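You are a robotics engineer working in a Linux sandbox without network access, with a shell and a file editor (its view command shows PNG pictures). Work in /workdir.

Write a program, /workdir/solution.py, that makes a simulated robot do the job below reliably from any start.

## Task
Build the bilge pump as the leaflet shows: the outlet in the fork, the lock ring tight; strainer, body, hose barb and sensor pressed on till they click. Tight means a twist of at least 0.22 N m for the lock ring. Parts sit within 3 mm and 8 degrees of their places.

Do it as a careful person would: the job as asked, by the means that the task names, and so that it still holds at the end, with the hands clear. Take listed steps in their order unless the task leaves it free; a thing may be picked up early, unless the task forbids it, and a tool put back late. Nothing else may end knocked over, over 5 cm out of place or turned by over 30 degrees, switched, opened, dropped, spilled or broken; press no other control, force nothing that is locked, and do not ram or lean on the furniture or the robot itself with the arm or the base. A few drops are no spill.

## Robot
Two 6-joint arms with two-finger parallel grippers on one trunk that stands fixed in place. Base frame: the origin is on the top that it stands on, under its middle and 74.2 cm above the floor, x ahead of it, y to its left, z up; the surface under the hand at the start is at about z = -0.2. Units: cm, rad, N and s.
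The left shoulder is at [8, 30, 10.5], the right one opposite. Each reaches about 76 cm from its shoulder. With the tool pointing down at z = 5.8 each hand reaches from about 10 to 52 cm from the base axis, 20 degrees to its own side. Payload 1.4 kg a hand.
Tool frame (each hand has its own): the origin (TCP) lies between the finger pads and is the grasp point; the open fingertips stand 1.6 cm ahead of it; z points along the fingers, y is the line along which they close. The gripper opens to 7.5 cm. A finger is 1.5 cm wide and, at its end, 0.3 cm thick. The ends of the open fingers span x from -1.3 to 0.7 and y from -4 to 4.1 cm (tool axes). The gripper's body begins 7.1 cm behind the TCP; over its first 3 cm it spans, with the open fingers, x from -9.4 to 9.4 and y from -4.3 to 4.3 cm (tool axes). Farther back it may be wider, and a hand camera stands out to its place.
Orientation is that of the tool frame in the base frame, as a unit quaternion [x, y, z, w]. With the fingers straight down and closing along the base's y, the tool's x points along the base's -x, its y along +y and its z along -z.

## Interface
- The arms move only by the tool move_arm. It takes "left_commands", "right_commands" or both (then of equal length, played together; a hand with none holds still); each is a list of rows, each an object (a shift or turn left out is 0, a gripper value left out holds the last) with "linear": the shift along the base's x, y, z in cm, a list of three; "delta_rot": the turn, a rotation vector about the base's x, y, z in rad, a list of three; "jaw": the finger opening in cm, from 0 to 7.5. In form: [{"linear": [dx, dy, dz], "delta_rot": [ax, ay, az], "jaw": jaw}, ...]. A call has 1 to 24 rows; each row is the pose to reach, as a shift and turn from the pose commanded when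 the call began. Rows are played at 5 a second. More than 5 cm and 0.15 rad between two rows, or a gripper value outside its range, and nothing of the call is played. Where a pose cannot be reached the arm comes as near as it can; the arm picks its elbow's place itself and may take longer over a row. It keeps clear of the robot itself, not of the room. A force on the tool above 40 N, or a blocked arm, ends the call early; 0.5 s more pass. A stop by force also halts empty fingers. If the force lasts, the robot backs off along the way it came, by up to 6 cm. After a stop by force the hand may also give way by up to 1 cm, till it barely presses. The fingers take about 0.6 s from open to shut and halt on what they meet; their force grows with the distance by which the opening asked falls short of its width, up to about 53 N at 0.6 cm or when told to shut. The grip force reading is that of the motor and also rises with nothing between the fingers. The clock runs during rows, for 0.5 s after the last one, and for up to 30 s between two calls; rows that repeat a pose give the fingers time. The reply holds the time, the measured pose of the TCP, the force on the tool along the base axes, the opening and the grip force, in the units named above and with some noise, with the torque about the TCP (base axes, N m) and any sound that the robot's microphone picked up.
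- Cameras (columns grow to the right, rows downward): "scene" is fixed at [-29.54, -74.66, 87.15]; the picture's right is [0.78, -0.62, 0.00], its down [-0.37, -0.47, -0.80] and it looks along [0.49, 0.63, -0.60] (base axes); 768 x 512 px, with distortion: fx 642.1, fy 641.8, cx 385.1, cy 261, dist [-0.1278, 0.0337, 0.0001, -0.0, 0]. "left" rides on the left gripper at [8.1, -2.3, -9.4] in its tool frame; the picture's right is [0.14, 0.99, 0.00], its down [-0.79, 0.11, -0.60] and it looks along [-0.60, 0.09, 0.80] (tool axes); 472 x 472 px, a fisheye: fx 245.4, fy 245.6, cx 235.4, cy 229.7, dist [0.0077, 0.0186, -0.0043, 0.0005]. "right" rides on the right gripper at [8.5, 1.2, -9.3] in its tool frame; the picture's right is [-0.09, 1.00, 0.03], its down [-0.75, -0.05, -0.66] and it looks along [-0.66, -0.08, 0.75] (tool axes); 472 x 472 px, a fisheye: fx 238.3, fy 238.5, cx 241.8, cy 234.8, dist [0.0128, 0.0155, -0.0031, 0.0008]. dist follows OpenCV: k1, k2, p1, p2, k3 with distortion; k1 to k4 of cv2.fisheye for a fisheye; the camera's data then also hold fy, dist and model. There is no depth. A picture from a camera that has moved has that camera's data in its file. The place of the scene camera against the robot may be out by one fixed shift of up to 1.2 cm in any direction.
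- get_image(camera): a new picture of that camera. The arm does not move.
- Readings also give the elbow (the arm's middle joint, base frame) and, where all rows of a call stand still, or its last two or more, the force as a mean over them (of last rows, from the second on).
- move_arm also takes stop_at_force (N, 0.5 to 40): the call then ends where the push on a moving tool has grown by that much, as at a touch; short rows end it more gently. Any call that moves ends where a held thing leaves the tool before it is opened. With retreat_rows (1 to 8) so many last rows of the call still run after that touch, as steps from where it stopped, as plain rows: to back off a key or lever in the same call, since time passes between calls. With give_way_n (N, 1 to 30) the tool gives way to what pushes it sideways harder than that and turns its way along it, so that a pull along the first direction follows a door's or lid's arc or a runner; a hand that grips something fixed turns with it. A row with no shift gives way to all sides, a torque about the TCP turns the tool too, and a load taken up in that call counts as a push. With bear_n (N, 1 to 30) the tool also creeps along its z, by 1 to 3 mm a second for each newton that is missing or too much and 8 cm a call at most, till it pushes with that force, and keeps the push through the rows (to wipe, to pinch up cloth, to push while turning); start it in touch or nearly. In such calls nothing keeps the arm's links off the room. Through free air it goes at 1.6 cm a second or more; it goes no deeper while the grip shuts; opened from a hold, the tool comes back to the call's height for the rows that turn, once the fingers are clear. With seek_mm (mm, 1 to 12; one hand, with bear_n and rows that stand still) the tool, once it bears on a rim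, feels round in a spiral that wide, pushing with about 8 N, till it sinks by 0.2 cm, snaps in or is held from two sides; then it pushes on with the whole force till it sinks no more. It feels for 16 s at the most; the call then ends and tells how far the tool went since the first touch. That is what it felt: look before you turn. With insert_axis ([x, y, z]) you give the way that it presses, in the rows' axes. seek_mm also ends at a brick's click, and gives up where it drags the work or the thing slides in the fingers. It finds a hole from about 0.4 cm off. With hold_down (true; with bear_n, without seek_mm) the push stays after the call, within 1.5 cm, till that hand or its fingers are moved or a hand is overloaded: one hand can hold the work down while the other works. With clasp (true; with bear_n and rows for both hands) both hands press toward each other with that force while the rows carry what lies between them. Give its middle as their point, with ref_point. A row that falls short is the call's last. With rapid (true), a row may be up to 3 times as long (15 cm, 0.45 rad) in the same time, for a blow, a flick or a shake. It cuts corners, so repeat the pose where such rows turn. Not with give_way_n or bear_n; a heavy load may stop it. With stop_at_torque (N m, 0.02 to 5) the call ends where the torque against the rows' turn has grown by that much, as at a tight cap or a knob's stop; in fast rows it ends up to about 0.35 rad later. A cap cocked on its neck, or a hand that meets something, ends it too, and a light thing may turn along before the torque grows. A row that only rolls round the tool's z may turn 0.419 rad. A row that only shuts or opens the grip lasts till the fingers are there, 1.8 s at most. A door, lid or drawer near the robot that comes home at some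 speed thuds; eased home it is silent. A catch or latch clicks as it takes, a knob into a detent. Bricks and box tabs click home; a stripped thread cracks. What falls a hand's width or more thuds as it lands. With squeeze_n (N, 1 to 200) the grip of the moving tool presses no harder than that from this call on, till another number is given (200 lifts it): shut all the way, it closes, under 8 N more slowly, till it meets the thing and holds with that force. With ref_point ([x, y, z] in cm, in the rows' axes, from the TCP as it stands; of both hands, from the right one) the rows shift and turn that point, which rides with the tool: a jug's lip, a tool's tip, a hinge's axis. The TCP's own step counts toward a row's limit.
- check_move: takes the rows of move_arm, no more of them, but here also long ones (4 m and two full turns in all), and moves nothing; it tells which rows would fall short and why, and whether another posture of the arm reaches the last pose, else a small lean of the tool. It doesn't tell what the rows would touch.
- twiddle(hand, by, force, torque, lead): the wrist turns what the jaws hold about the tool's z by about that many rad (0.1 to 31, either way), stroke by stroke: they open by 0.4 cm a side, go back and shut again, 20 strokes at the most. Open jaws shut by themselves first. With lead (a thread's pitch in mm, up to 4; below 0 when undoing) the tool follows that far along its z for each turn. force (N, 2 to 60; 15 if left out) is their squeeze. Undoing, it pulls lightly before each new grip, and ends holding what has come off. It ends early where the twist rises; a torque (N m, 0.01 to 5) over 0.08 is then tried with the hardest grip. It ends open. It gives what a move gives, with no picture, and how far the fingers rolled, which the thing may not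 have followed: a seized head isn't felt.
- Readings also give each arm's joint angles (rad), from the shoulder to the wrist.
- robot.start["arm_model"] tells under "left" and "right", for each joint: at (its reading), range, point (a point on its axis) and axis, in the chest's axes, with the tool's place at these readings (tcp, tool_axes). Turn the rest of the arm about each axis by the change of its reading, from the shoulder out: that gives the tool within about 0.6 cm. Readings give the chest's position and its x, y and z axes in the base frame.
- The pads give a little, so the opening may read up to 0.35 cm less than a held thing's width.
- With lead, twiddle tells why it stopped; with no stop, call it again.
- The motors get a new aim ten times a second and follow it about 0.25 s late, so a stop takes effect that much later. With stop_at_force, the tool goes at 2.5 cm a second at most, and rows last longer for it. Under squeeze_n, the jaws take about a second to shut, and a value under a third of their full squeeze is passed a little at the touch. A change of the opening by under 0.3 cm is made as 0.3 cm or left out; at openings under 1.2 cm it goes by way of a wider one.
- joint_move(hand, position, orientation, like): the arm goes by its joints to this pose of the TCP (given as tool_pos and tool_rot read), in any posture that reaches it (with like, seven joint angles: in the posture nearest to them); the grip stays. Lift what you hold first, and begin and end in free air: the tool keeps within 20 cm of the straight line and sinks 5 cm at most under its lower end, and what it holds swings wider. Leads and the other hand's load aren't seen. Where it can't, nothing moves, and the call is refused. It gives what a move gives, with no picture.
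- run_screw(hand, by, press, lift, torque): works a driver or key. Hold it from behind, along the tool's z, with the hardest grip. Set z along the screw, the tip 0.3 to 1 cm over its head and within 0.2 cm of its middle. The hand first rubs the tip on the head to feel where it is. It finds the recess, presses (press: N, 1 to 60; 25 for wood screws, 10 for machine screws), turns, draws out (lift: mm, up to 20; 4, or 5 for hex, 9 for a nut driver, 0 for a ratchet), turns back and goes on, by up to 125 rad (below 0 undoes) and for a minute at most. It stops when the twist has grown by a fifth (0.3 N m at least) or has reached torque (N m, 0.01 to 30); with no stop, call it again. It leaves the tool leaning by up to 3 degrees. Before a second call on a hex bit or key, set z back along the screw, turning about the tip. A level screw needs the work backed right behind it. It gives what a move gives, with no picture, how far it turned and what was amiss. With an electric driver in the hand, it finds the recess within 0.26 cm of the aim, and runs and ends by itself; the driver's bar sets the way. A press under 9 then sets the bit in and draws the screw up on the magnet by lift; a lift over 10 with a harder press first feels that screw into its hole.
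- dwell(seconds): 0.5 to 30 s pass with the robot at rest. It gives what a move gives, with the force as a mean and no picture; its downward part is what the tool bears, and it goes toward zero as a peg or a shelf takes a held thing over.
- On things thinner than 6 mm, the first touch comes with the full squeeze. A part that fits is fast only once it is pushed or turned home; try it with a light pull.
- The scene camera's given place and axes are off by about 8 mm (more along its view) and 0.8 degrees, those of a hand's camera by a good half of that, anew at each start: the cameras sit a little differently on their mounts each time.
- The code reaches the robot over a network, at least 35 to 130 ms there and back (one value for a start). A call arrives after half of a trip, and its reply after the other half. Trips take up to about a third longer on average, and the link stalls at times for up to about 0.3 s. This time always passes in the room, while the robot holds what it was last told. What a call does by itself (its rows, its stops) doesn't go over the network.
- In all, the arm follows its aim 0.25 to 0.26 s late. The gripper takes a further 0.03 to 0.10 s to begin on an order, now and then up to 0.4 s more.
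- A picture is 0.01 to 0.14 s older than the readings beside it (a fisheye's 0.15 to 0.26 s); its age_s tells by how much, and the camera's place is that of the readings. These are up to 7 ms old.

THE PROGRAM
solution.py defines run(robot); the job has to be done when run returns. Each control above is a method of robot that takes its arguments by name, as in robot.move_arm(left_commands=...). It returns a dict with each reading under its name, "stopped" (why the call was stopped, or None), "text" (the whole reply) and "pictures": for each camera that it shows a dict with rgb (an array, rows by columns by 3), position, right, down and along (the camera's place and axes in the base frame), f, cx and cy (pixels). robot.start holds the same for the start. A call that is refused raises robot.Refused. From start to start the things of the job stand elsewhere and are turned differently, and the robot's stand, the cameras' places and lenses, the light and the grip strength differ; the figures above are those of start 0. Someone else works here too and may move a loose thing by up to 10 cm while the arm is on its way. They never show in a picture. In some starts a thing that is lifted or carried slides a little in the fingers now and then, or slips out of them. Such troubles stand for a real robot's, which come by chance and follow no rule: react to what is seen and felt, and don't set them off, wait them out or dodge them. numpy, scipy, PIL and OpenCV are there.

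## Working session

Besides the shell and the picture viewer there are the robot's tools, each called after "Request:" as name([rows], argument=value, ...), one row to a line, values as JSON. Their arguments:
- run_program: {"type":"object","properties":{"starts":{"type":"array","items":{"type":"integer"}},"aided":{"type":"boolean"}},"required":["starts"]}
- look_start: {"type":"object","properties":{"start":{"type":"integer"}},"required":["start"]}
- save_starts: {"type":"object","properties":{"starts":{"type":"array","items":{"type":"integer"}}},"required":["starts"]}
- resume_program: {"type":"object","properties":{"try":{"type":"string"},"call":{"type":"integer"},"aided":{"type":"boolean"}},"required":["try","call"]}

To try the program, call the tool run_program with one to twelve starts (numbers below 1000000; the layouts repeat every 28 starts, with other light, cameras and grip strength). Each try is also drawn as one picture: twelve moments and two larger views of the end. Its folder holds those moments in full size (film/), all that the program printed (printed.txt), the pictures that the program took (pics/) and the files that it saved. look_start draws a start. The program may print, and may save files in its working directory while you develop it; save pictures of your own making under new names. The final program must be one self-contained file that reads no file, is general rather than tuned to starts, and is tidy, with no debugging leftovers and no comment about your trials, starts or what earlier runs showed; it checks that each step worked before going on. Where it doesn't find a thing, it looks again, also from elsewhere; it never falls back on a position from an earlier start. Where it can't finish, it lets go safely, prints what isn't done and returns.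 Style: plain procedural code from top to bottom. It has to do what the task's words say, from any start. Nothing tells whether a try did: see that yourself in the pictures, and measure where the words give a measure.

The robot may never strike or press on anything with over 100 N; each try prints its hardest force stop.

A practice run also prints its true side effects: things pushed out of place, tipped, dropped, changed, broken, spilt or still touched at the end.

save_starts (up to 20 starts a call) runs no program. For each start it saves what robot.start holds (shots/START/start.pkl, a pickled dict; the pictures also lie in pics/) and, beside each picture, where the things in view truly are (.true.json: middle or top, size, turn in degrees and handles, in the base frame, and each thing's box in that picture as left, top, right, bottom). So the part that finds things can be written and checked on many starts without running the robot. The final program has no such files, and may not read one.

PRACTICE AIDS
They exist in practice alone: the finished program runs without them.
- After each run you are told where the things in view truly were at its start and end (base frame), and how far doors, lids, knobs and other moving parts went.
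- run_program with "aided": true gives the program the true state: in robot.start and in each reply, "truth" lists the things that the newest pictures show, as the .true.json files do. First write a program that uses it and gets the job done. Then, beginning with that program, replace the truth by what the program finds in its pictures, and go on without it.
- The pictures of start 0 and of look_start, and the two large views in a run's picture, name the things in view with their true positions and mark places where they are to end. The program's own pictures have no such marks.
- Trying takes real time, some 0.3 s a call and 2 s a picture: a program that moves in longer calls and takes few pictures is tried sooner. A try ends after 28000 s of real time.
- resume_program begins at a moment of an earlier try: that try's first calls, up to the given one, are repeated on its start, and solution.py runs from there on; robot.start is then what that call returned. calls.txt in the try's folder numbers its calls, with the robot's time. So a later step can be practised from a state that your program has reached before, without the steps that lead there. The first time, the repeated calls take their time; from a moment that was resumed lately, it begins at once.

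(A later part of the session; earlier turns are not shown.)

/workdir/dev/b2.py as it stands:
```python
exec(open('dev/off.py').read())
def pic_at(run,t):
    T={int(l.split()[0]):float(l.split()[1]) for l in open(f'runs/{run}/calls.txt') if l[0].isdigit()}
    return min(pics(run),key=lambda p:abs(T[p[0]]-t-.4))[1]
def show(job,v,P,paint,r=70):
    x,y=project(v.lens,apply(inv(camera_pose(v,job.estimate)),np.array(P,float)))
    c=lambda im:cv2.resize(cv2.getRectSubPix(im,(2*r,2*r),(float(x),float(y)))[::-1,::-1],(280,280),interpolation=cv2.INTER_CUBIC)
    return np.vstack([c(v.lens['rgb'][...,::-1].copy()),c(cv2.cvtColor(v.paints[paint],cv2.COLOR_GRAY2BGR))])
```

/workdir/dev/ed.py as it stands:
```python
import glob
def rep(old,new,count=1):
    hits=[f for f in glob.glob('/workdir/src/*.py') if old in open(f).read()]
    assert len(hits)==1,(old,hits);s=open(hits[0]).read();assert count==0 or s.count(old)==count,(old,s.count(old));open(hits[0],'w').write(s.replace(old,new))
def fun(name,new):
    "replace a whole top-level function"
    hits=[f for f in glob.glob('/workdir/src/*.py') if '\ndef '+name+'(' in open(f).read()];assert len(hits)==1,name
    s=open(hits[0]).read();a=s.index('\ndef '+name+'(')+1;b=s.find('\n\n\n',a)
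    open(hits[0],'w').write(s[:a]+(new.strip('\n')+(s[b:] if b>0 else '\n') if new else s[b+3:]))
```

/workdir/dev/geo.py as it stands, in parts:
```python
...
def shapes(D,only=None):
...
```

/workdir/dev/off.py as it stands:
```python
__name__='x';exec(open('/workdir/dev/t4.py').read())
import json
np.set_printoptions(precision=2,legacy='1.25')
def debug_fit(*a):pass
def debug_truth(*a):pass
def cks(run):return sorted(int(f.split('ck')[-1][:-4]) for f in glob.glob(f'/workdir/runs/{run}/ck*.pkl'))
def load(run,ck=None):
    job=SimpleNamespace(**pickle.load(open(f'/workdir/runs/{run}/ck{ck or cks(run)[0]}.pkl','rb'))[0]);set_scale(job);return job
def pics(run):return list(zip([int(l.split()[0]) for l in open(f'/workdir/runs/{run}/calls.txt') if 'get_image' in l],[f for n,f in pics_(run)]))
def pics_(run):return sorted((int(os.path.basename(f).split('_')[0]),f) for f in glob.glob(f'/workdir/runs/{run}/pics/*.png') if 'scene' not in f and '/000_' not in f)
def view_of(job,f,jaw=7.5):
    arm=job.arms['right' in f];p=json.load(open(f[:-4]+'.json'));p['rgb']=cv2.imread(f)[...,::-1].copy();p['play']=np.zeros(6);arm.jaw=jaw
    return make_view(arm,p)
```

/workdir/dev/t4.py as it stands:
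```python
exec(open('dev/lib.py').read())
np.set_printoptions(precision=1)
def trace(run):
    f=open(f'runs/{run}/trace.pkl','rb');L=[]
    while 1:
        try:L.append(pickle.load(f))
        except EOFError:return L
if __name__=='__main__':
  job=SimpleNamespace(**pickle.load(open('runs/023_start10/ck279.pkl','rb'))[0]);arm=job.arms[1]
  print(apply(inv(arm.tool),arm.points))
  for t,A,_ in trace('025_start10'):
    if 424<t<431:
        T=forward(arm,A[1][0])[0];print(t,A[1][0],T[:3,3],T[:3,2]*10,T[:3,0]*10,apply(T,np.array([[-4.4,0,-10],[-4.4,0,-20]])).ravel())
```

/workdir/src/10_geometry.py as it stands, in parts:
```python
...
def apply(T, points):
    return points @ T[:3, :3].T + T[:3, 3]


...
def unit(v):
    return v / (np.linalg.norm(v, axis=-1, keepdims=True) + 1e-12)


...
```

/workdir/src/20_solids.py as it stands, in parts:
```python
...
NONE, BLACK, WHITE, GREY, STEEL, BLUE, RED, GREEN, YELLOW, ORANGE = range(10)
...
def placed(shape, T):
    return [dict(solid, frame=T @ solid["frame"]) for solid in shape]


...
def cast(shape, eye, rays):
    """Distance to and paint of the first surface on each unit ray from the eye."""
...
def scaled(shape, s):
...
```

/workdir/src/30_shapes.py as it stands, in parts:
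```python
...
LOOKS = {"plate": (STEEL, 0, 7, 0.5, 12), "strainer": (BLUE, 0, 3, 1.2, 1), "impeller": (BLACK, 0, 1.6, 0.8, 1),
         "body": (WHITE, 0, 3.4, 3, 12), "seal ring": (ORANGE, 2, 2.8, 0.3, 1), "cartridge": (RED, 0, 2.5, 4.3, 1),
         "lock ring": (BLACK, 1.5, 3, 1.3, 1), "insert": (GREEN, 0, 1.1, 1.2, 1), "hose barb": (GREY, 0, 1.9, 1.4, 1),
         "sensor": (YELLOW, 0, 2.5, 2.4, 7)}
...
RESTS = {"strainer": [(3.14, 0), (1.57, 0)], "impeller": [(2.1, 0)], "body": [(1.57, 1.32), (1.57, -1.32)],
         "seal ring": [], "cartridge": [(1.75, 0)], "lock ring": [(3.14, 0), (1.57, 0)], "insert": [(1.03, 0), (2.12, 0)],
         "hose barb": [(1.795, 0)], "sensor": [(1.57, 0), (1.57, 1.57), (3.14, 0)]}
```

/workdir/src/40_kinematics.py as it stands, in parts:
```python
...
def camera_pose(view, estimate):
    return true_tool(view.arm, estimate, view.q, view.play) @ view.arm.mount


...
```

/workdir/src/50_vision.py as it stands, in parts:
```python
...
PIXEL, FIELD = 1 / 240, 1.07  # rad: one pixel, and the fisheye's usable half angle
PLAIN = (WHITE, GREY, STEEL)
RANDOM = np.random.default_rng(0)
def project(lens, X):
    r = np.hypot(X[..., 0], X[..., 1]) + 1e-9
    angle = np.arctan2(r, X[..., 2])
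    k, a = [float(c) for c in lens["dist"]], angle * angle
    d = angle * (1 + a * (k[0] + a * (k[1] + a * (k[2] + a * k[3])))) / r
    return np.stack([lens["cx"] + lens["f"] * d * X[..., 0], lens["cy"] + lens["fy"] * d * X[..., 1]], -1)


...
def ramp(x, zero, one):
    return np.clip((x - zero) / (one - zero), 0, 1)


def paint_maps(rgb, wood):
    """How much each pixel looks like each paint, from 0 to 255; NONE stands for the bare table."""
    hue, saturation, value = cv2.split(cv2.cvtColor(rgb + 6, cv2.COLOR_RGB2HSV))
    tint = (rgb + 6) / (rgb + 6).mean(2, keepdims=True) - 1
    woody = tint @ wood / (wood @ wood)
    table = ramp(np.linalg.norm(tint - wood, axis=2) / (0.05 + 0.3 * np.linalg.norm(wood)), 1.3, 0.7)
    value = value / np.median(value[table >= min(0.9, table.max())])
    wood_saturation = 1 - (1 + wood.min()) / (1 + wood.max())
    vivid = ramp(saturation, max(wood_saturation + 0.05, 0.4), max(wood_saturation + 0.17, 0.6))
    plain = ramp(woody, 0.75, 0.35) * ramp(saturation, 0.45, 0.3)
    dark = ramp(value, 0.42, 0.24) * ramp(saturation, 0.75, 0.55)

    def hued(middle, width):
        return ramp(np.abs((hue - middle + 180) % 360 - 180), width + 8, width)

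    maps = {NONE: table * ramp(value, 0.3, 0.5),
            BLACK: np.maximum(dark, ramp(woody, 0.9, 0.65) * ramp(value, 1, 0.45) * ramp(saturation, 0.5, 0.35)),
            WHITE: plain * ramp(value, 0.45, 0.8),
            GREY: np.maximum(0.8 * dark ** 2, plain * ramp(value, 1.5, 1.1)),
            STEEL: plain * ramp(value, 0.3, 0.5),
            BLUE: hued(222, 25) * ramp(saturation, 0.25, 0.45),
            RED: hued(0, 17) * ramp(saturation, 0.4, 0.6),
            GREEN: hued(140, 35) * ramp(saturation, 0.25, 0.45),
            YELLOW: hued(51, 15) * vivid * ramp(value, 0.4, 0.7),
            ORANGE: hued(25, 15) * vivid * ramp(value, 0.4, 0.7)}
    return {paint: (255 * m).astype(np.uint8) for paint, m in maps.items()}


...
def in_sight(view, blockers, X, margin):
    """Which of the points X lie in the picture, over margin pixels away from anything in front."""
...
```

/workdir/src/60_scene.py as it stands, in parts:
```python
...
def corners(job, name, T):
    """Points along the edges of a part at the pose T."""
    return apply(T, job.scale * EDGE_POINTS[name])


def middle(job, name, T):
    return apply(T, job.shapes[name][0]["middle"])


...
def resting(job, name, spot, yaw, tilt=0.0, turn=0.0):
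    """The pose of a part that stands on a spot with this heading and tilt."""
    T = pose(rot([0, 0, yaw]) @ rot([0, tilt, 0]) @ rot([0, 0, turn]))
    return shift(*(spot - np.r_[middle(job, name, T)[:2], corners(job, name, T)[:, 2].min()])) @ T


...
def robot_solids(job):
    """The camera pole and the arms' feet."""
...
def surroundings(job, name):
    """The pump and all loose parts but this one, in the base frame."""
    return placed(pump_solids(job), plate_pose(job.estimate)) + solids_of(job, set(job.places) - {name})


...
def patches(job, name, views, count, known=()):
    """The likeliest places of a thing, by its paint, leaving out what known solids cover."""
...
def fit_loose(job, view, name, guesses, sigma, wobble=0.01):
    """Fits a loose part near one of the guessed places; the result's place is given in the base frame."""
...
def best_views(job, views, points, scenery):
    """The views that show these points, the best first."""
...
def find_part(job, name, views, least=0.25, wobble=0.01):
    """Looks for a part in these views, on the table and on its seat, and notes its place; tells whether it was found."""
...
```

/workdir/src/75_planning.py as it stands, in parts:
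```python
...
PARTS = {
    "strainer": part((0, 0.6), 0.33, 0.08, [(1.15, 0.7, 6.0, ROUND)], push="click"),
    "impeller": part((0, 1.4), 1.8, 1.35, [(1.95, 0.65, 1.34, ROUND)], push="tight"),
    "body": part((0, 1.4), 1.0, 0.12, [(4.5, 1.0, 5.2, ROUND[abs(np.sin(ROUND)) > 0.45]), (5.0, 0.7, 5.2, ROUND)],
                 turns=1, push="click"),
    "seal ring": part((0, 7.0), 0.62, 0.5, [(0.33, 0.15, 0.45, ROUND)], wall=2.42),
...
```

```bash
cd /workdir && cat > tmp/a.py <<'E'
exec(open('dev/b2.py').read())
run='031_start71';job=load(run)
views=[view_of(job,f) for n,f in pics(run)[:16]]
P=np.array([18.8,22.3,0.9]);out=[]
for v in best_views(job,views,P+np.eye(3),[])[:4]:
    out.append(show(job,v,P,YELLOW,50))
    x,y=project(v.lens,apply(inv(camera_pose(v,job.estimate)),P+[0,0,1.6])).astype(int)
    rgb=v.lens['rgb'].astype(np.float32)*v.arm.gains.astype(np.float32)
    print(v.arm.name,v.arm.gains,v.arm.wood,v.lens['rgb'][y,x],cv2.cvtColor(rgb+6,cv2.COLOR_RGB2HSV)[y,x],1-(1+v.arm.wood.min())/(1+v.arm.wood.max()))
cv2.imwrite('tmp/m.png',np.hstack(out))
E
OMP_NUM_THREADS=1 python3 tmp/a.py; sed -n 110,200p src/50_vision.py
```

```text
left [0.87 1.   1.18] [ 0.15 -0.02 -0.13] [175 154  76] [ 61.44   0.4  159.77] 0.2481305
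left [0.87 1.   1.18] [ 0.15 -0.02 -0.13] [186 164  96] [ 62.32   0.3  169.75] 0.2481305
left [0.87 1.   1.18] [ 0.15 -0.02 -0.13] [206 182 102] [ 62.47   0.33 187.72] 0.2481305
left [0.87 1.   1.18] [ 0.15 -0.02 -0.13] [177 156  84] [ 61.9    0.35 161.76] 0.2481305
    return scores / total


def search(view, shape, guesses, cov, blockers, backdrop):
    """The pose near one of the guesses at which the colours match best."""
    trials = [(0, T, cov) for T in guesses]
    for width, kept in ((9, 3), (6, 2), (4, 1), (3, 1)):
        for i, (_, T, C) in enumerate(trials):
            twists = RANDOM.multivariate_normal(np.zeros(6), C, 300, method="eigh", check_valid="ignore")
            twists[0] = 0
            scores = paint_scores(view, shape, T, twists, blockers, backdrop, width)
            best = twists[np.argsort(-scores, kind="stable")[:15]]
            trials[i] = scores.max(), T @ twist(best[0]), np.cov(best.T) + 0.1 * C
        trials = sorted(trials, key=lambda trial: -trial[0])[:kept]
    return trials[0][1]


def edge_offsets(view, edges, reach):
    """For each edgelet the offset in pixels to the likeliest edge of the picture, and a weight."""
    steps = np.arange(-np.ceil(2 * reach) - 2, np.ceil(2 * reach) + 2.1, 0.5)
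    X = edges.rays[:, None] + edges.normals[:, None] * steps[:, None] * PIXEL
    along = np.cross(edges.normals, edges.rays)[:, None] * 1.5 * PIXEL
    lab = sum(sample(view, view.lab, X + k * along, cv2.INTER_CUBIC) for k in (-1, 0, 1)) / 3
    slope = np.linalg.norm(lab[:, 4:] + lab[:, 3:-1] - lab[:, 1:-3] - lab[:, :-4], axis=2) / 3
    left, middle, right, steps = slope[:, :-2], slope[:, 1:-1], slope[:, 2:], steps[3:-3]
    merit = (middle >= left) * (middle > right) * middle ** 2.5 / (middle ** 2 + 16) * np.exp(-0.5 * (steps / reach) ** 2)
    best = np.arange(len(merit)), merit.argmax(1)
    a, b, c = left[best], middle[best], right[best]
    offsets = steps[best[1]] + 0.5 * np.clip(0.5 * (a - c) / (a - 2 * b + c - 1e-9), -1, 1)
    return offsets, (merit[best] > 0) * b ** 2 / (b ** 2 + 9) * np.exp(-0.5 * (offsets / reach) ** 2)


def fit(view, shape, guesses, cov, blockers, backdrop=(), coarse=True):
    """Finds a shape near one of the guessed poses: by its colours first, then by its edges."""
    backdrop = list(backdrop)
    T = search(view, shape, guesses, cov, blockers, backdrop) if coarse else guesses[0]
    prior = min(guesses, key=lambda guess: np.linalg.norm(untwist(inv(T) @ guess)[3:]))
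    stiffness = np.linalg.inv(cov + 1e-9 * np.eye(6))
    for reach in (2.5, 1.7, 1.2, 1.0, 1.0):
        edges = edgelets(view, placed(shape, T), blockers, backdrop, 3 * PIXEL * np.linalg.norm(T[:3, 3]))
        if len(edges.points) < 10:
            return SimpleNamespace(pose=T, cov=cov, seen=0, colour=0, edges=0, score=0, count=0)
        offsets, weights = edge_offsets(view, edges, reach)
        border = np.where(edges.paints[0] != edges.paints[1], 1, 0.4)
        normals = edges.normals @ T[:3, :3]
        J = np.c_[normals, np.cross(apply(inv(T), edges.points), normals)] / (PIXEL * edges.distance[:, None])
        information = J.T @ (J * (weights * border)[:, None])
        pull = J.T @ (weights * border * offsets) + stiffness @ untwist(inv(T) @ prior)
        T = T @ twist(np.linalg.solve(information + stiffness, pull))
    colour = paint_scores(view, shape, T, np.zeros((1, 6)), blockers, backdrop, 4)[0]
    support = np.average(weights, weights=border)
    return SimpleNamespace(pose=T, cov=np.linalg.inv(information + 0.1 * np.eye(6)), seen=edges.seen, colour=colour,
                           edges=support, score=max(colour, 0) * support, count=len(weights))


def calibrate_camera(arm, pictures):
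    """White balance from the gripper's housing, the table's tint, and the camera's place from the fingers."""
    def colours(picture, X):
        return sample(SimpleNamespace(lens=picture), picture["rgb"].astype(np.float32), X).reshape(-1, 3)

    picture = dict(pictures[0], rgb=np.mean([p["rgb"] for p in pictures], 0))
    housing = np.array([[(-1.8, y, z) for y in np.linspace(-1, 1, 15)] for z in np.linspace(-12, -8.5, 25)])
    grey = colours(picture, apply(inv(arm.mount), housing)).mean(0) / [1.04, 1, 0.95]
    arm.gains = grey.mean() / grey
    below = np.array([[(x, y, -1) for x in np.linspace(-0.7, 0.7, 30)] for y in np.linspace(-0.7, 0.7, 30)])
    ground = np.vstack([colours(p, below @ camera_reading(p)[:3, :3]) for p in pictures]) * arm.gains + 6
    ground = ground[ground.max(1) > 50]
    arm.wood = np.median(ground / ground.mean(1, keepdims=True) - 1, 0).astype(np.float32)
    view, T = make_view(arm, picture), inv(arm.given_mount)
    fingers = finger_shapes(arm.side, arm.jaw)
    cuff = [block(BLACK, (-9, 0.7), (4.8 * arm.side, 7 * arm.side), (-7, -4.3))]
    edges = edgelets(view, placed(fingers, T), placed(palm_shapes(arm.side), T), [], 0.35)
    border = edges.paints[0] != edges.paints[1]
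    outward = (edges.normals * np.where(edges.paints[1] == NONE, 0.12, -0.12)[:, None])[border]
    shifts = np.array(list(itertools.product(np.arange(-1.44, 1.45, 0.12), repeat=3)))
    brightness = np.log(cv2.GaussianBlur(view.lab[..., 0], None, 1) + 8)
    outer, inner = (sample(view, brightness, edges.points[border] + k * outward + shifts[:, None]) for k in (1, -1))
    T = shift(*shifts[np.clip(outer - inner, -0.2, 0.5).sum(1).argmax()]) @ T
    for _ in range(2):
        found = fit(view, fingers, [T], spread(0.3, 0.3, 0.3, 0.004, 0.004, 0.004),
                    placed(palm_shapes(arm.side) + cuff, T), coarse=False)
        T = found.pose
    arm.mount = inv(T)
    return found
```

View /workdir/tmp/m.png

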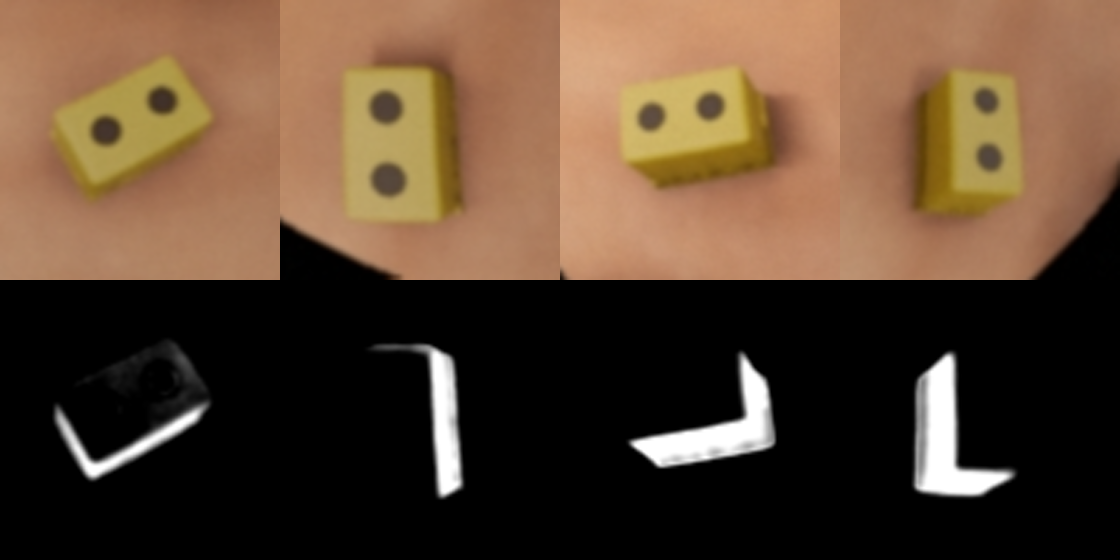

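```bash
cd /workdir && cat dev/b1.py; cat dev/b4.py; sed -n 52,60p src/30_shapes.py; ls runs | tr '\n' ' '; df -h . | tail -1
```

```text
exec(open('dev/off.py').read())
def truth0(s):return {TN[n]:t for n,t in pickle.load(open(f'shots/{s}/th.pkl','rb')).items() if n in TN} if os.path.exists(f'shots/{s}/th.pkl') else None
for run in sys.argv[1:]:
    run=os.path.basename(run);job=load(run);n0=cks(run)[0]
    views=[view_of(job,f) for n,f in pics(run) if n<n0];job.places={};t0=time.process_time()
    tr={TN[n]:t for n,t in [x for x in trace(run) if x[0]<=job.reply['time_s']][-1][2].items() if n in TN};out=[];S={}
    for name in ("cartridge", "sensor", "strainer", "body", "lock ring", "seal ring", "insert", "impeller", "hose barb"):
        DBG.clear();find_part(job,name,views);S[name]=sorted([round(float(d[4]),2) for d in DBG if d[0]=='find'])[::-1][:3]
    E={n:((corners(job,n,T).max(0)+corners(job,n,T).min(0))/2 if n!='body' else apply(T,np.array([2.1,0,3])*job.scale))-tr[n][0] for n,T in job.places.items() if n in tr};m=np.median(list(E.values()),0)
    for name in S:
        if name not in job.places:out.append((name,'MISSING',S[name]));continue
        if name not in E:continue
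        T=job.places[name];e=np.linalg.norm(E[name]-m);yaw=np.radians(tr[name][1])
        dy={'body':wrap(heading(T[:,0])-yaw),'sensor':wrap(2*(heading(T[:,0])-yaw))/2}.get(name,0)
        if e>1.3 or abs(dy)>.12 or abs(tilt_of(T)-np.radians(tr[name][2]))>.2 or S[name][0]<.3:out.append((name,round(e,1),round(dy,2),round(tilt_of(T),1),S[name]))
    print(run,'%.1fs'%(time.process_time()-t0),out,flush=True)
exec(open('dev/b2.py').read())
if len(sys.argv)>1:exec(open(sys.argv[1]).read())
C=sum((pickle.load(open(f'dev/c{i}.pkl','rb'))[0] for i in (1,2)),[]);R={};bad=[];t0=time.process_time()
for n,(run,ck,f,name,jaw,T) in enumerate(C):
    job=load(run,ck);v=view_of(job,f,jaw);rs=np.random.default_rng(n)
    for i in range(2):
        m=middle(job,name,T);g=upright(m+np.r_[rs.normal(0,.4,2),0],rs.normal(0,.12))@shift(*-m)@settled(job,name,T)
        fo=fit_loose(job,v,name,[g@upright((0,0,0),k*np.pi/6) for k in range(12 if name=='body' else 1)],.5)
        ok=np.linalg.norm(corners(job,name,fo.place).mean(0)-corners(job,name,T).mean(0))<.3 and fo.edges>.55 or fo.edges>.72
        R.setdefault(name,[]).append((ok,fo.colour));bad+=[n]*(not ok)
print({k:(len(v),int(len(v)-np.sum(v,0)[0]),np.quantile(np.array(v)[:,1],[.03,.5]).round(2).tolist()) for k,v in R.items()},bad,round(time.process_time()-t0))
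    return [block(BLACK, (-9, -1.6), (-6.5, 6.5), (-20, -6)), block(BLACK, (-9, 0.6), (-4 * side, 6.5 * side), (-20, -6))]


# How each thing looks from above: its paint, the inner and outer radius of its patch, the height
# of that patch, and into how many different headings it has to be turned to be recognised.
LOOKS = {"plate": (STEEL, 0, 7, 0.5, 12), "strainer": (BLUE, 0, 3, 1.2, 1), "impeller": (BLACK, 0, 1.6, 0.8, 1),
         "body": (WHITE, 0, 3.4, 3, 12), "seal ring": (ORANGE, 2, 2.8, 0.3, 1), "cartridge": (RED, 0, 2.5, 4.3, 1),
         "lock ring": (BLACK, 1.5, 3, 1.3, 1), "insert": (GREEN, 0, 1.1, 1.2, 1), "hose barb": (GREY, 0, 1.9, 1.4, 1),
         "sensor": (YELLOW, 0, 2.5, 2.4, 7)}
002_start1 004_start0 005_start1 005_start29 006_start3 007_start3 008_start29 009_start29 010_start0 010_start1 010_start10 010_start11 010_start2 010_start3 010_start4 010_start5 010_start6 010_start7 010_start8 010_start9 011_start3 011_start4 012_start3 013_start10 013_start3 014_start10 015_start10 016_start10 017_start10 018_start10 019_start10 020_start10 021_start10 022_start10 023_start10 023_start2 023_start3 024_start10 025_start10 026_start12 026_start13 026_start14 026_start15 026_start16 026_start17 026_start19 026_start21 027_start12 028_start12 028_start14 028_start16 028_start18 028_start20 028_start22 028_start23 028_start24 029_start22 030_start0 030_start1 030_start12 030_start4 030_start5 030_start6 030_start7 030_start8 031_start56 031_start61 031_start65 031_start67 031_start68 031_start71 031_start73 031_start81 031_start82 031_start83 /dev/vda        252G  4.3G   77G   6% /
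```

```bash
cd /workdir && cat > dev/b5.py <<'E'
# collects, for every part in the best survey views of the runs, its pixels: dev/px/RUN.pkl
exec(open('dev/off.py').read())
os.makedirs('dev/px',exist_ok=True)
for run in sys.argv[1:]:
    run=os.path.basename(run)
    if os.path.exists(f'dev/px/{run}.pkl'):continue
    job=load(run);n0=cks(run)[0];F=[f for n,f in pics(run) if n<n0][:16];views=[view_of(job,f) for f in F];out=[]
    for v,f in zip(views,F):v.f=f
    for name in PARTS:
        if name not in job.places and not find_part(job,name,views,.2):continue
        T=job.places[name];sc=surroundings(job,name)
        for v in best_views(job,views,corners(job,name,T)[::10],sc)[:4]:
            fo=fit_loose(job,v,name,[T],.4)
            if fo.edges<.5:continue
            X=corners(job,name,fo.pose);R=RANDOM.dirichlet(np.ones(3),3000);I=RANDOM.integers(0,len(X),(3000,3));X=unit((X[I]*R[...,None]).sum(1))
            S=placed(job.shapes[name],fo.pose)+v.hand+placed(sc,inv(camera_pose(v,job.estimate)));ok=np.ones(len(X),bool)
            for d in([1,0,0],[-1,0,0],[0,1,0],[0,-1,0]):ok&=cast(S,np.zeros(3),unit(X+np.array(d)*PIXEL*1.2))[1]==LOOKS[name][0]
            ok&=in_sight(v,v.hand,X*30,3)
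            p=np.unique(np.rint(project(v.lens,X[ok])).astype(int),axis=0)
            if len(p)>15:out.append((name,v.f,v.arm.gains,v.arm.wood,p))
    pickle.dump(out,open(f'dev/px/{run}.pkl','wb'))
E
cat > dev/b6.py <<'E'
# mean paint value over each part's pixels, and false paint elsewhere
exec(open('dev/off.py').read())
if len(sys.argv)>1:exec(open(sys.argv[1]).read())
R={};cache={}
for g in sorted(glob.glob('dev/px/*.pkl')):
    cache={}
    for name,f,gains,wood,p in pickle.load(open(g,'rb')):
        if f not in cache:
            rgb=cv2.GaussianBlur(cv2.imread(f)[...,::-1].astype(np.float32)*gains.astype(np.float32),None,.7);cache[f]=rgb,paint_maps(rgb,wood)
        rgb,M=cache[f];m=M[LOOKS[name][0]]/255;mask=np.zeros(m.shape,np.uint8);cv2.fillConvexPoly(mask,cv2.convexHull(p.astype(np.int32)),1)
        ring=cv2.dilate(mask,np.ones((31,31)))>cv2.dilate(mask,np.ones((13,13)))
        val=m[p[:,1],p[:,0]];hsv=cv2.cvtColor(rgb+6,cv2.COLOR_RGB2HSV);w=cv2.cvtColor((wood+1)[None,None]*100,cv2.COLOR_RGB2HSV)[0,0]
        lo=hsv[p[:,1],p[:,0]][val<=np.quantile(val,.3)];lo[:,0]=(lo[:,0]+60)%360-60
        R.setdefault(name,[]).append((val.mean(),m[ring].mean(),f.split('/')[-3][4:]+'/'+f.split('/')[-1][:3],np.median(lo,0)/[1,1,np.median(hsv[M[NONE]>200][:,2])],w[:2]))
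for name,v in R.items():
    a=np.array([x[:2] for x in v]);print(name,len(v),'in',np.quantile(a[:,0],[0,.03,.1,.5]),'out',np.quantile(a[:,1],[.5,.9,.97]))
    if len(sys.argv)<3:print('    ',*[(round(x[0],2),*x[2:]) for x in sorted(v,key=lambda x:x[0])[:3]])
W=np.array([x[4] for x in R['body']]);print('wood',np.quantile(W,[0,.1,.5,.9,1],axis=0).T)
E
export OMP_NUM_THREADS=1; (python3 dev/b5.py runs/026* runs/028* & python3 dev/b5.py runs/030* runs/031*; wait); python3 dev/b6.py | sed 's/array//g; s/, dtype=float32//g'
```

```text
strainer 136 in [0.3  0.75 0.89 0.98] out [0. 0. 0.]
     (0.3, 'start71/041', ([222.41,   0.28,   1.11]), ([19.55,  0.22])) (0.55, 'start67/023', ([257.28,   0.16,   0.59]), ([23.3 ,  0.27])) (0.62, 'start67/028', ([251.38,   0.2 ,   0.6 ]), ([23.3 ,  0.27]))
impeller 136 in [0.16 0.71 0.82 0.95] out [0.   0.02 0.11]
     (0.16, 'start67/025', ([26.92,  0.32,  0.52]), ([23.3 ,  0.27])) (0.35, 'start67/023', ([31.07,  0.29,  0.46]), ([23.3 ,  0.27])) (0.67, 'start61/023', ([27.6 ,  0.3 ,  0.41]), ([29.62,  0.24]))
body 134 in [0.33 0.43 0.55 0.75] out [0.   0.22 0.3 ]
     (0.33, 'start67/025', ([39.3 ,  0.3 ,  0.79]), ([23.3 ,  0.27])) (0.38, 'start65/023', ([41.11,  0.23,  0.64]), ([22.8 ,  0.21])) (0.39, 'start8/007', ([38.02,  0.29,  0.69]), ([41.13,  0.27]))
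seal ring 136 in [0.48 0.73 0.87 0.97] out [0.   0.08 0.12]
     (0.48, 'start71/007', ([22.81,  0.47,  0.99]), ([22.83,  0.25])) (0.54, 'start8/025', ([19.02,  0.47,  1.  ]), ([38.27,  0.24])) (0.56, 'start71/004', ([23.92,  0.45,  1.06]), ([22.83,  0.25]))
cartridge 136 in [0.37 0.64 0.82 0.98] out [0.   0.   0.01]
     (0.37, 'start4/040', ([6.28, 0.37, 1.24]), ([54.56,  0.28])) (0.62, 'start16/033', ([5.6 , 0.37, 1.34]), ([46.15,  0.46])) (0.62, 'start13/040', ([2.76, 0.43, 1.21]), ([39.06,  0.35]))
lock ring 135 in [0.67 0.74 0.89 0.96] out [0.   0.06 0.12]
     (0.67, 'start5/007', ([16.33,  0.04,  0.69]), ([35.7 ,  0.39])) (0.71, 'start18/025', ([9.35, 0.01, 0.7 ]), ([31.5 ,  0.36])) (0.73, 'start73/019', ([65.82,  0.01,  0.65]), ([41.13,  0.41]))
insert 133 in [0.   0.55 0.7  0.86] out [0. 0. 0.]
     (0.0, 'start56/040', ([70.91,  0.41,  0.48]), ([42.28,  0.41])) (0.15, 'start0/040', ([79.36,  0.27,  0.49]), ([24.94,  0.3 ])) (0.29, 'start56/025', ([80.08,  0.43,  0.49]), ([42.28,  0.41]))
hose barb 136 in [0.82 0.93 0.96 0.99] out [0.   0.11 0.21]
     (0.82, 'start21/040', ([39.43,  0.19,  0.33]), ([32.77,  0.22])) (0.83, 'start8/023', ([40.59,  0.03,  0.63]), ([38.27,  0.24])) (0.92, 'start65/030', ([212.65,   0.05,   0.47]), ([22.8 ,  0.21]))
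sensor 136 in [0.17 0.42 0.63 0.99] out [0.   0.1  0.16]
     (0.17, 'start71/009', ([61.44,  0.3 ,  1.05]), ([22.83,  0.25])) (0.17, 'start71/012', ([61.31,  0.38,  1.03]), ([22.83,  0.25])) (0.35, 'start71/007', ([61.67,  0.32,  1.07]), ([22.83,  0.25]))
wood [[20.38 22.8  38.13 46.16 54.56]
 [ 0.21  0.24  0.34  0.41  0.48]]
```

```bash
cd /workdir && cat > tmp/e.py <<'E'
exec(open('dev/ed.py').read())
rep('''    wood_saturation = 1 - (1 + wood.min()) / (1 + wood.max())
''','''    wood_hue, wood_saturation, _ = cv2.cvtColor(1 + wood[None, None], cv2.COLOR_RGB2HSV)[0, 0]
''')
rep('''    maps = {NONE: table''','''    foreign = (1 - hued(wood_hue, 17)) * ramp(saturation, 0.17, 0.32)  # also where gloss washes a paint out
    maps = {NONE: table''')
rep('''            BLUE: hued(222, 25) * ramp(saturation, 0.25, 0.45),
            RED: hued(0, 17) * ramp(saturation, 0.4, 0.6),
            GREEN: hued(140, 35) * ramp(saturation, 0.25, 0.45),
            YELLOW: hued(51, 15) * vivid * ramp(value, 0.4, 0.7),
''','''            BLUE: hued(228, 30) * foreign,
            RED: hued(0, 17) * np.maximum(foreign, ramp(saturation, 0.4, 0.6)),
            GREEN: hued(132, 43) * foreign,
            YELLOW: hued(54, 18) * np.maximum(foreign, vivid) * ramp(value, 0.4, 0.7),
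''')
E
python3 tmp/e.py; export OMP_NUM_THREADS=1; : > tmp/nop.py; python3 dev/b6.py tmp/nop.py q; grep -n "find body\|SETBACK\|=====\|>>" runs/031_start67/log.txt | cut -c1-190 | head -70
```

```text
strainer 136 in [0.73 0.93 0.96 0.99] out [0. 0. 0.]
impeller 136 in [0.16 0.71 0.82 0.95] out [0.   0.02 0.11]
body 134 in [0.33 0.43 0.55 0.75] out [0.   0.22 0.3 ]
seal ring 136 in [0.48 0.73 0.87 0.97] out [0.   0.08 0.12]
cartridge 136 in [0.88 0.94 0.98 1.  ] out [0.   0.   0.01]
lock ring 135 in [0.67 0.74 0.89 0.96] out [0.   0.06 0.12]
insert 133 in [0.13 0.82 0.91 0.99] out [0. 0. 0.]
hose barb 136 in [0.82 0.93 0.96 0.99] out [0.   0.11 0.21]
sensor 136 in [0.41 0.53 0.73 0.99] out [0.   0.1  0.16]
wood [[20.38 22.8  38.13 46.16 54.56]
 [ 0.21  0.24  0.34  0.41  0.48]]
1:114 find body [56.4 16.2 -0.5] 0.0 0.117 [(0.22, 0.27, 161), (0.38, 0.38, 142)]
2:114 find body [53.6 16.2  1.9] 1.57 0.097 [(0.48, 0.43, 109), (0.39, 0.41, 107)]
3:114 find body [53.6 16.2  1.9] 1.57 0.089 [(0.46, 0.37, 135), (0.45, 0.4, 131)]
4:114 find body [74.8  1.  -0.5] 0.0 0.009 [(0.13, 0.07, 100), (0.13, 0.06, 100)]
5:114 find body [72.   1.   1.9] 1.57 0.025 [(0.34, 0.15, 63), (0.31, 0.16, 56)]
6:114 find body [72.   1.   1.9] 1.57 0.016 [(0.12, 0.07, 42), (0.3, 0.14, 71)]
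7:114 find body [74.8 -6.6 -0.5] 0.0 0.093 [(0.42, 0.29, 89), (0.19, 0.15, 96)]
8:114 find body [72.  -6.6  1.9] 1.57 0.068 [(0.43, 0.42, 81), (0.18, 0.15, 86)]
9:114 find body [72.  -6.6  1.9] 1.57 0.063 [(0.44, 0.39, 45), (0.14, 0.13, 95)]
10:114 find body [ 47.6 -51.4  -0.5] 0.0 0.063 [(0.21, 0.32, 171), (0.17, 0.34, 165)]
11:114 find body [ 44.8 -51.4   1.9] 1.57 0.058 [(0.28, 0.39, 170), (0.27, 0.43, 166)]
12:114 find body [ 44.8 -51.4   1.9] 1.57 0.052 [(0.22, 0.35, 166), (0.28, 0.41, 162)]
13:114 find body [ 44.  -60.2  -0.5] 0.0 0.17 [(0.45, 0.36, 103), (0.49, 0.36, 134)]
14:114 find body [ 41.2 -60.2   1.9] 1.57 0.084 [(0.43, 0.34, 122), (0.43, 0.41, 104)]
15:114 find body [ 41.2 -60.2   1.9] 1.57 0.051 [(0.39, 0.3, 148), (0.22, 0.3, 141)]
17:125 ===== strainer left 0.346 [36.612 52.31  -0.647] None
44:153    >> [('heard', 'snap')]
49:158 ===== impeller left 0.627 [31.028 63.958 -0.526] None
95:204 find body [52.4 34.6 -0.2] 0.0 0.199 [(0.87, 0.57, 45)]
96:204 find body [50.  47.8 -0.2] 0.0 0.0 []
97:204 find body [54.  18.6 -0.2] 0.0 0.144 [(0.4, 0.36, 115)]
98:204 find body [ 48.8 -51.8  -0.2] 0.0 0.066 [(0.33, 0.36, 44)]
99:204 find body [40.  65.8 -0.2] 0.0 0.063 [(0.38, 0.16, 111)]
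100:232 find body [55.6 16.6 -0.2] 0.0 0.121 [(0.37, 0.36, 117), (0.35, 0.25, 159)]
101:232 find body [52.8 16.6  2.2] 1.57 0.098 [(0.45, 0.46, 94), (0.4, 0.41, 106)]
102:232 find body [52.8 16.6  2.2] 1.57 0.09 [(0.43, 0.41, 117), (0.47, 0.39, 131)]
103:232 find body [50.8 48.2 -0.2] 0.0 0.103 [(0.27, 0.28, 158), (0.3, 0.39, 138)]
104:232 find body [48.  48.2  2.2] 1.57 0.068 [(0.21, 0.24, 129), (0.38, 0.46, 120)]
105:232 find body [48.  48.2  2.2] 1.57 0.076 [(0.34, 0.42, 116), (0.29, 0.54, 103)]
106:232 find body [11.2 52.6 -0.2] 0.0 0.346 [(0.47, 0.73, 198)]
107:232 find body [ 8.4 52.6  2.2] 1.57 0.055 [(0.36, 0.31, 201)]
108:232 find body [ 8.4 52.6  2.2] 1.57 0.058 [(0.41, 0.29, 176)]
109:232 find body [ 74.8 -18.2  -0.2] 0.0 0.008 [(0.02, 0.06, 84), (0.18, 0.06, 85)]
110:232 find body [ 72.  -18.2   2.2] 1.57 0.007 [(0.16, 0.08, 57), (0.19, 0.08, 47)]
111:232 find body [ 72.  -18.2   2.2] 1.57 0.005 [(0.13, 0.07, 83), (0.11, 0.09, 83)]
112:232 find body [ 48.8 -52.2  -0.2] 0.0 0.076 [(0.27, 0.29, 95), (0.23, 0.33, 65)]
113:232 find body [ 46.  -52.2   2.2] 1.57 0.045 [(0.31, 0.42, 85), (-0.06, 0.31, 32)]
114:232 find body [ 46.  -52.2   2.2] 1.57 0.039 [(0.29, 0.37, 114), (0.01, 0.3, 77)]
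115:263 find body [55.6 16.6 -0.2] 0.0 0.123 [(0.39, 0.35, 114), (0.35, 0.25, 158)]
116:263 find body [52.8 16.6  2.2] 1.57 0.099 [(0.44, 0.47, 95), (0.4, 0.42, 107)]
117:263 find body [52.8 16.6  2.2] 1.57 0.089 [(0.43, 0.41, 119), (0.46, 0.38, 129)]
118:263 find body [50.8 48.2 -0.2] 0.0 0.08 [(0.27, 0.27, 156), (0.29, 0.28, 142)]
119:263 find body [48.  48.2  2.2] 1.57 0.079 [(0.36, 0.43, 140), (0.32, 0.5, 126)]
120:263 find body [48.  48.2  2.2] 1.57 0.088 [(0.34, 0.43, 116), (0.36, 0.53, 105)]
121:263 find body [11.2 52.6 -0.2] 0.0 0.278 [(0.47, 0.74, 198), (0.31, 0.39, 86)]
122:263 find body [ 8.4 52.6  2.2] 1.57 0.052 [(0.36, 0.3, 201), (0.22, 0.43, 72)]
123:263 find body [ 8.4 52.6  2.2] 1.57 0.055 [(0.42, 0.29, 177), (0.17, 0.47, 45)]
124:263 find body [ 48.4 -51.8  -0.2] 0.0 0.056 [(0.17, 0.34, 129), (0.18, 0.27, 152)]
125:263 find body [ 45.6 -51.8   2.2] 1.57 0.053 [(0.26, 0.43, 166), (0.25, 0.36, 127)]
126:263 find body [ 45.6 -51.8   2.2] 1.57 0.04 [(0.22, 0.36, 131), (0.21, 0.37, 119)]
127:263 find body [ 43.6 -59.8  -0.2] 0.0 0.28 [(0.58, 0.51, 96), (0.51, 0.48, 72)]
128:263 find body [ 40.8 -59.8   2.2] 1.57 0.073 [(0.38, 0.42, 73), (0.34, 0.34, 93)]
129:263 find body [ 40.8 -59.8   2.2] 1.57 0.068 [(0.4, 0.38, 102), (0.27, 0.36, 119)]
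130:263 find body [55.6 16.6 -0.2] 0.0 0.167 [(0.37, 0.36, 115), (0.47, 0.38, 147)]
131:263 find body [52.8 16.6  2.2] 1.57 0.145 [(0.57, 0.54, 116), (0.54, 0.46, 112)]
132:263 find body [52.8 16.6  2.2] 1.57 0.103 [(0.42, 0.49, 102), (0.47, 0.43, 120)]
133:263 find body [50.8 48.2 -0.2] 0.0 0.09 [(0.3, 0.32, 161), (0.24, 0.29, 143)]
134:263 find body [48.  48.2  2.2] 1.57 0.109 [(0.38, 0.5, 124), (0.46, 0.49, 101)]
135:263 find body [48.  48.2  2.2] 1.57 0.107 [(0.37, 0.5, 72), (0.42, 0.54, 71)]
136:263 find body [11.2 52.6 -0.2] 0.0 0.284 [(0.49, 0.74, 197), (0.23, 0.47, 70)]
137:263 find body [ 8.4 52.6  2.2] 1.57 0.109 [(0.53, 0.44, 91), (0.45, 0.4, 81)]
138:263 find body [ 8.4 52.6  2.2] 1.57 0.109 [(0.54, 0.46, 98), (0.45, 0.34, 53)]
139:263 find body [ 48.4 -51.8  -0.2] 0.0 0.063 [(0.2, 0.33, 97), (0.21, 0.32, 151)]
140:263 find body [ 45.6 -51.8   2.2] 1.57 0.04 [(0.21, 0.44, 164), (0.18, 0.29, 143)]
141:263 find body [ 45.6 -51.8   2.2] 1.57 0.029 [(0.18, 0.34, 148), (0.22, 0.26, 142)]
142:263 find body [ 43.6 -59.8  -0.2] 0.0 0.252 [(0.54, 0.47, 111), (0.52, 0.47, 95)]
143:263 find body [ 40.8 -59.8   2.2] 1.57 0.091 [(0.48, 0.42, 106), (0.42, 0.34, 98)]
144:263 find body [ 40.8 -59.8   2.2] 1.57 0.109 [(0.55, 0.42, 114), (0.53, 0.34, 82)]
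145:305 find body [55.6 16.6 -0.2] 0.0 0.058 [(0.17, 0.2, 138), (0.29, 0.24, 164)]
146:305 find body [52.8 16.6  2.2] 1.57 0.094 [(0.4, 0.4, 59), (0.47, 0.43, 112)]
```

```bash
cd /workdir && cat > dev/b7.py <<'E'
# true and false candidates of find_part: dev/cand/RUN.pkl
exec(open('dev/off.py').read())
os.makedirs('dev/cand',exist_ok=True)
for run in sys.argv[1:]:
    run=os.path.basename(run);job=load(run);n0=cks(run)[0];views=[view_of(job,f) for n,f in pics(run) if n<n0][:16];out=[]
    tr={TN[n]:t for n,t in [x for x in trace(run) if x[0]<=job.reply['time_s']][-1][2].items() if n in TN}
    for name in tr:
        keep=job.places.pop(name,None);sc=surroundings(job,name)
        global_resp=None
        S=[(s,0) for s in patches(job,name,views,8,robot_solids(job)+sc[LOOKS[name][0] not in PLAIN:])]
        if keep is not None:S+=[(s,1) for s in patches(job,name,views,3,robot_solids(job)+sc[LOOKS[name][0] not in PLAIN:]+placed(scaled(job.shapes[name],1.3),keep)) if min(np.linalg.norm(s-t[0]) for t in S)>2]
        for rank,(spot,hid) in enumerate(S):
            true=np.linalg.norm(spot[:2]-tr[name][0][:2])<4.5
            tilt,turn=RESTS[name][0] if name=='hose barb' else (0,0)
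            count=12 if tilt else LOOKS[name][4];G=[resting(job,name,spot,2*np.pi*i/count,tilt,turn) for i in range(count)]
            around=middle(job,name,G[0])+LOOKS[name][2]*np.vstack([np.eye(3),-np.eye(3)[:2]])*[1,1,.5]
            F=[fit_loose(job,v,name,G,.8) for v in best_views(job,views,around,sc)[:2]]
            out.append((name,rank,hid,spot,true,[(f.colour,f.edges,f.seen,f.count) for f in F]))
        if keep is not None:job.places[name]=keep
    pickle.dump(out,open(f'dev/cand/{run}.pkl','wb'))
E
export OMP_NUM_THREADS=1; time (python3 dev/b7.py runs/026* runs/028* & python3 dev/b7.py runs/030* runs/031*; wait)
cat > dev/b8.py <<'E'
import pickle,glob,numpy as np
np.set_printoptions(precision=2,suppress=True,legacy='1.25',linewidth=200)
D=[(g[13:-4],)+x for g in sorted(glob.glob('dev/cand/*')) for x in pickle.load(open(g,'rb')) if x[5]]
M={'old':lambda c,e,s,n:max(c,0)*e*min(1,s/.7),'new':lambda c,e,s,n:np.sqrt(max(c,0))*e*e*min(1,s/.7)}
for k,m in M.items():
    print(k)
    for name in dict.fromkeys(d[1] for d in D):
        sc=lambda d:np.quantile([m(*f) for f in d[6]],.7)
        T={}
        for d in D:
            if d[1]==name and d[5] and not d[3]:T[d[0]]=max(T.get(d[0],(0,0)),(sc(d),d[2]))
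        F=sorted([(round(sc(d),2),d[0][5:],d[4][:2].round().astype(int).tolist()) for d in D if d[1]==name and not d[5]])[::-1]
        print(' ',name,len(T),np.sort([t[0] for t in T.values()])[[0,1,2,len(T)//2]],'maxrank',max(t[1] for t in T.values()),len(F),F[:3])
E
python3 dev/b8.py
```

```text
old
  impeller 30 [0.4  0.55 0.56 0.74] maxrank 3 137 [(0.17, '1', [45, -65]), (0.16, '7', [-1, 27]), (0.15, '56', [42, -41])]
  seal ring 30 [0.44 0.45 0.49 0.7 ] maxrank 0 97 [(0.12, '68', [24, -41]), (0.11, '12', [24, -41]), (0.11, '12', [24, -41])]
  cartridge 30 [0.43 0.5  0.51 0.66] maxrank 0 103 [(0.09, '21', [27, -33]), (0.06, '17', [62, 16]), (0.05, '67', [65, 30])]
  insert 30 [0.7  0.74 0.77 0.84] maxrank 0 165 [(0.21, '17', [69, -32]), (0.19, '67', [43, -17]), (0.19, '23', [42, -39])]
  strainer 30 [0.43 0.45 0.45 0.52] maxrank 0 64 [(0.16, '17', [43, -61]), (0.1, '73', [44, -61]), (0.09, '82', [36, -65])]
  body 30 [0.28 0.37 0.37 0.54] maxrank 4 230 [(0.67, '22', [49, 19]), (0.23, '67', [44, -60]), (0.2, '68', [50, -41])]
  lock ring 30 [0.44 0.47 0.54 0.67] maxrank 2 71 [(0.16, '14', [33, 4]), (0.15, '82', [10, -34]), (0.15, '14', [33, 4])]
  hose barb 30 [0.5  0.53 0.58 0.68] maxrank 1 176 [(0.27, '20', [55, -3]), (0.24, '56', [54, 30]), (0.24, '17', [53, 36])]
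  sensor 30 [0.34 0.34 0.35 0.58] maxrank 0 117 [(0.13, '8', [64, 7]), (0.11, '5', [62, 14]), (0.1, '81', [59, -25])]
new
  impeller 30 [0.41 0.44 0.49 0.67] maxrank 3 137 [(0.14, '4', [39, -53]), (0.14, '24', [50, 23]), (0.11, '73', [49, -44])]
  seal ring 30 [0.44 0.53 0.54 0.69] maxrank 0 97 [(0.09, '68', [24, -41]), (0.08, '4', [18, -63]), (0.08, '12', [24, -41])]
  cartridge 30 [0.43 0.48 0.51 0.62] maxrank 0 103 [(0.09, '17', [62, 16]), (0.06, '67', [65, 30]), (0.05, '17', [57, 7])]
  insert 30 [0.62 0.62 0.64 0.72] maxrank 0 165 [(0.16, '17', [69, -32]), (0.13, '17', [47, -36]), (0.13, '17', [46, -30])]
  strainer 30 [0.39 0.44 0.46 0.56] maxrank 0 64 [(0.12, '17', [43, -61]), (0.1, '73', [44, -61]), (0.08, '23', [40, -59])]
  body 30 [0.26 0.28 0.33 0.45] maxrank 4 230 [(0.59, '22', [49, 19]), (0.16, '67', [44, -60]), (0.15, '68', [50, -41])]
  lock ring 30 [0.42 0.42 0.48 0.61] maxrank 2 71 [(0.11, '14', [66, 31]), (0.11, '14', [33, 4]), (0.1, '14', [66, 31])]
  hose barb 30 [0.33 0.35 0.38 0.55] maxrank 1 176 [(0.17, '56', [54, 30]), (0.17, '20', [55, -3]), (0.16, '67', [14, 49])]
  sensor 30 [0.37 0.41 0.42 0.56] maxrank 0 117 [(0.13, '5', [62, 14]), (0.12, '8', [64, 7]), (0.1, '24', [57, 9])]
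real	4m55.640s
user	9m15.427s
sys	0m0.403s
```

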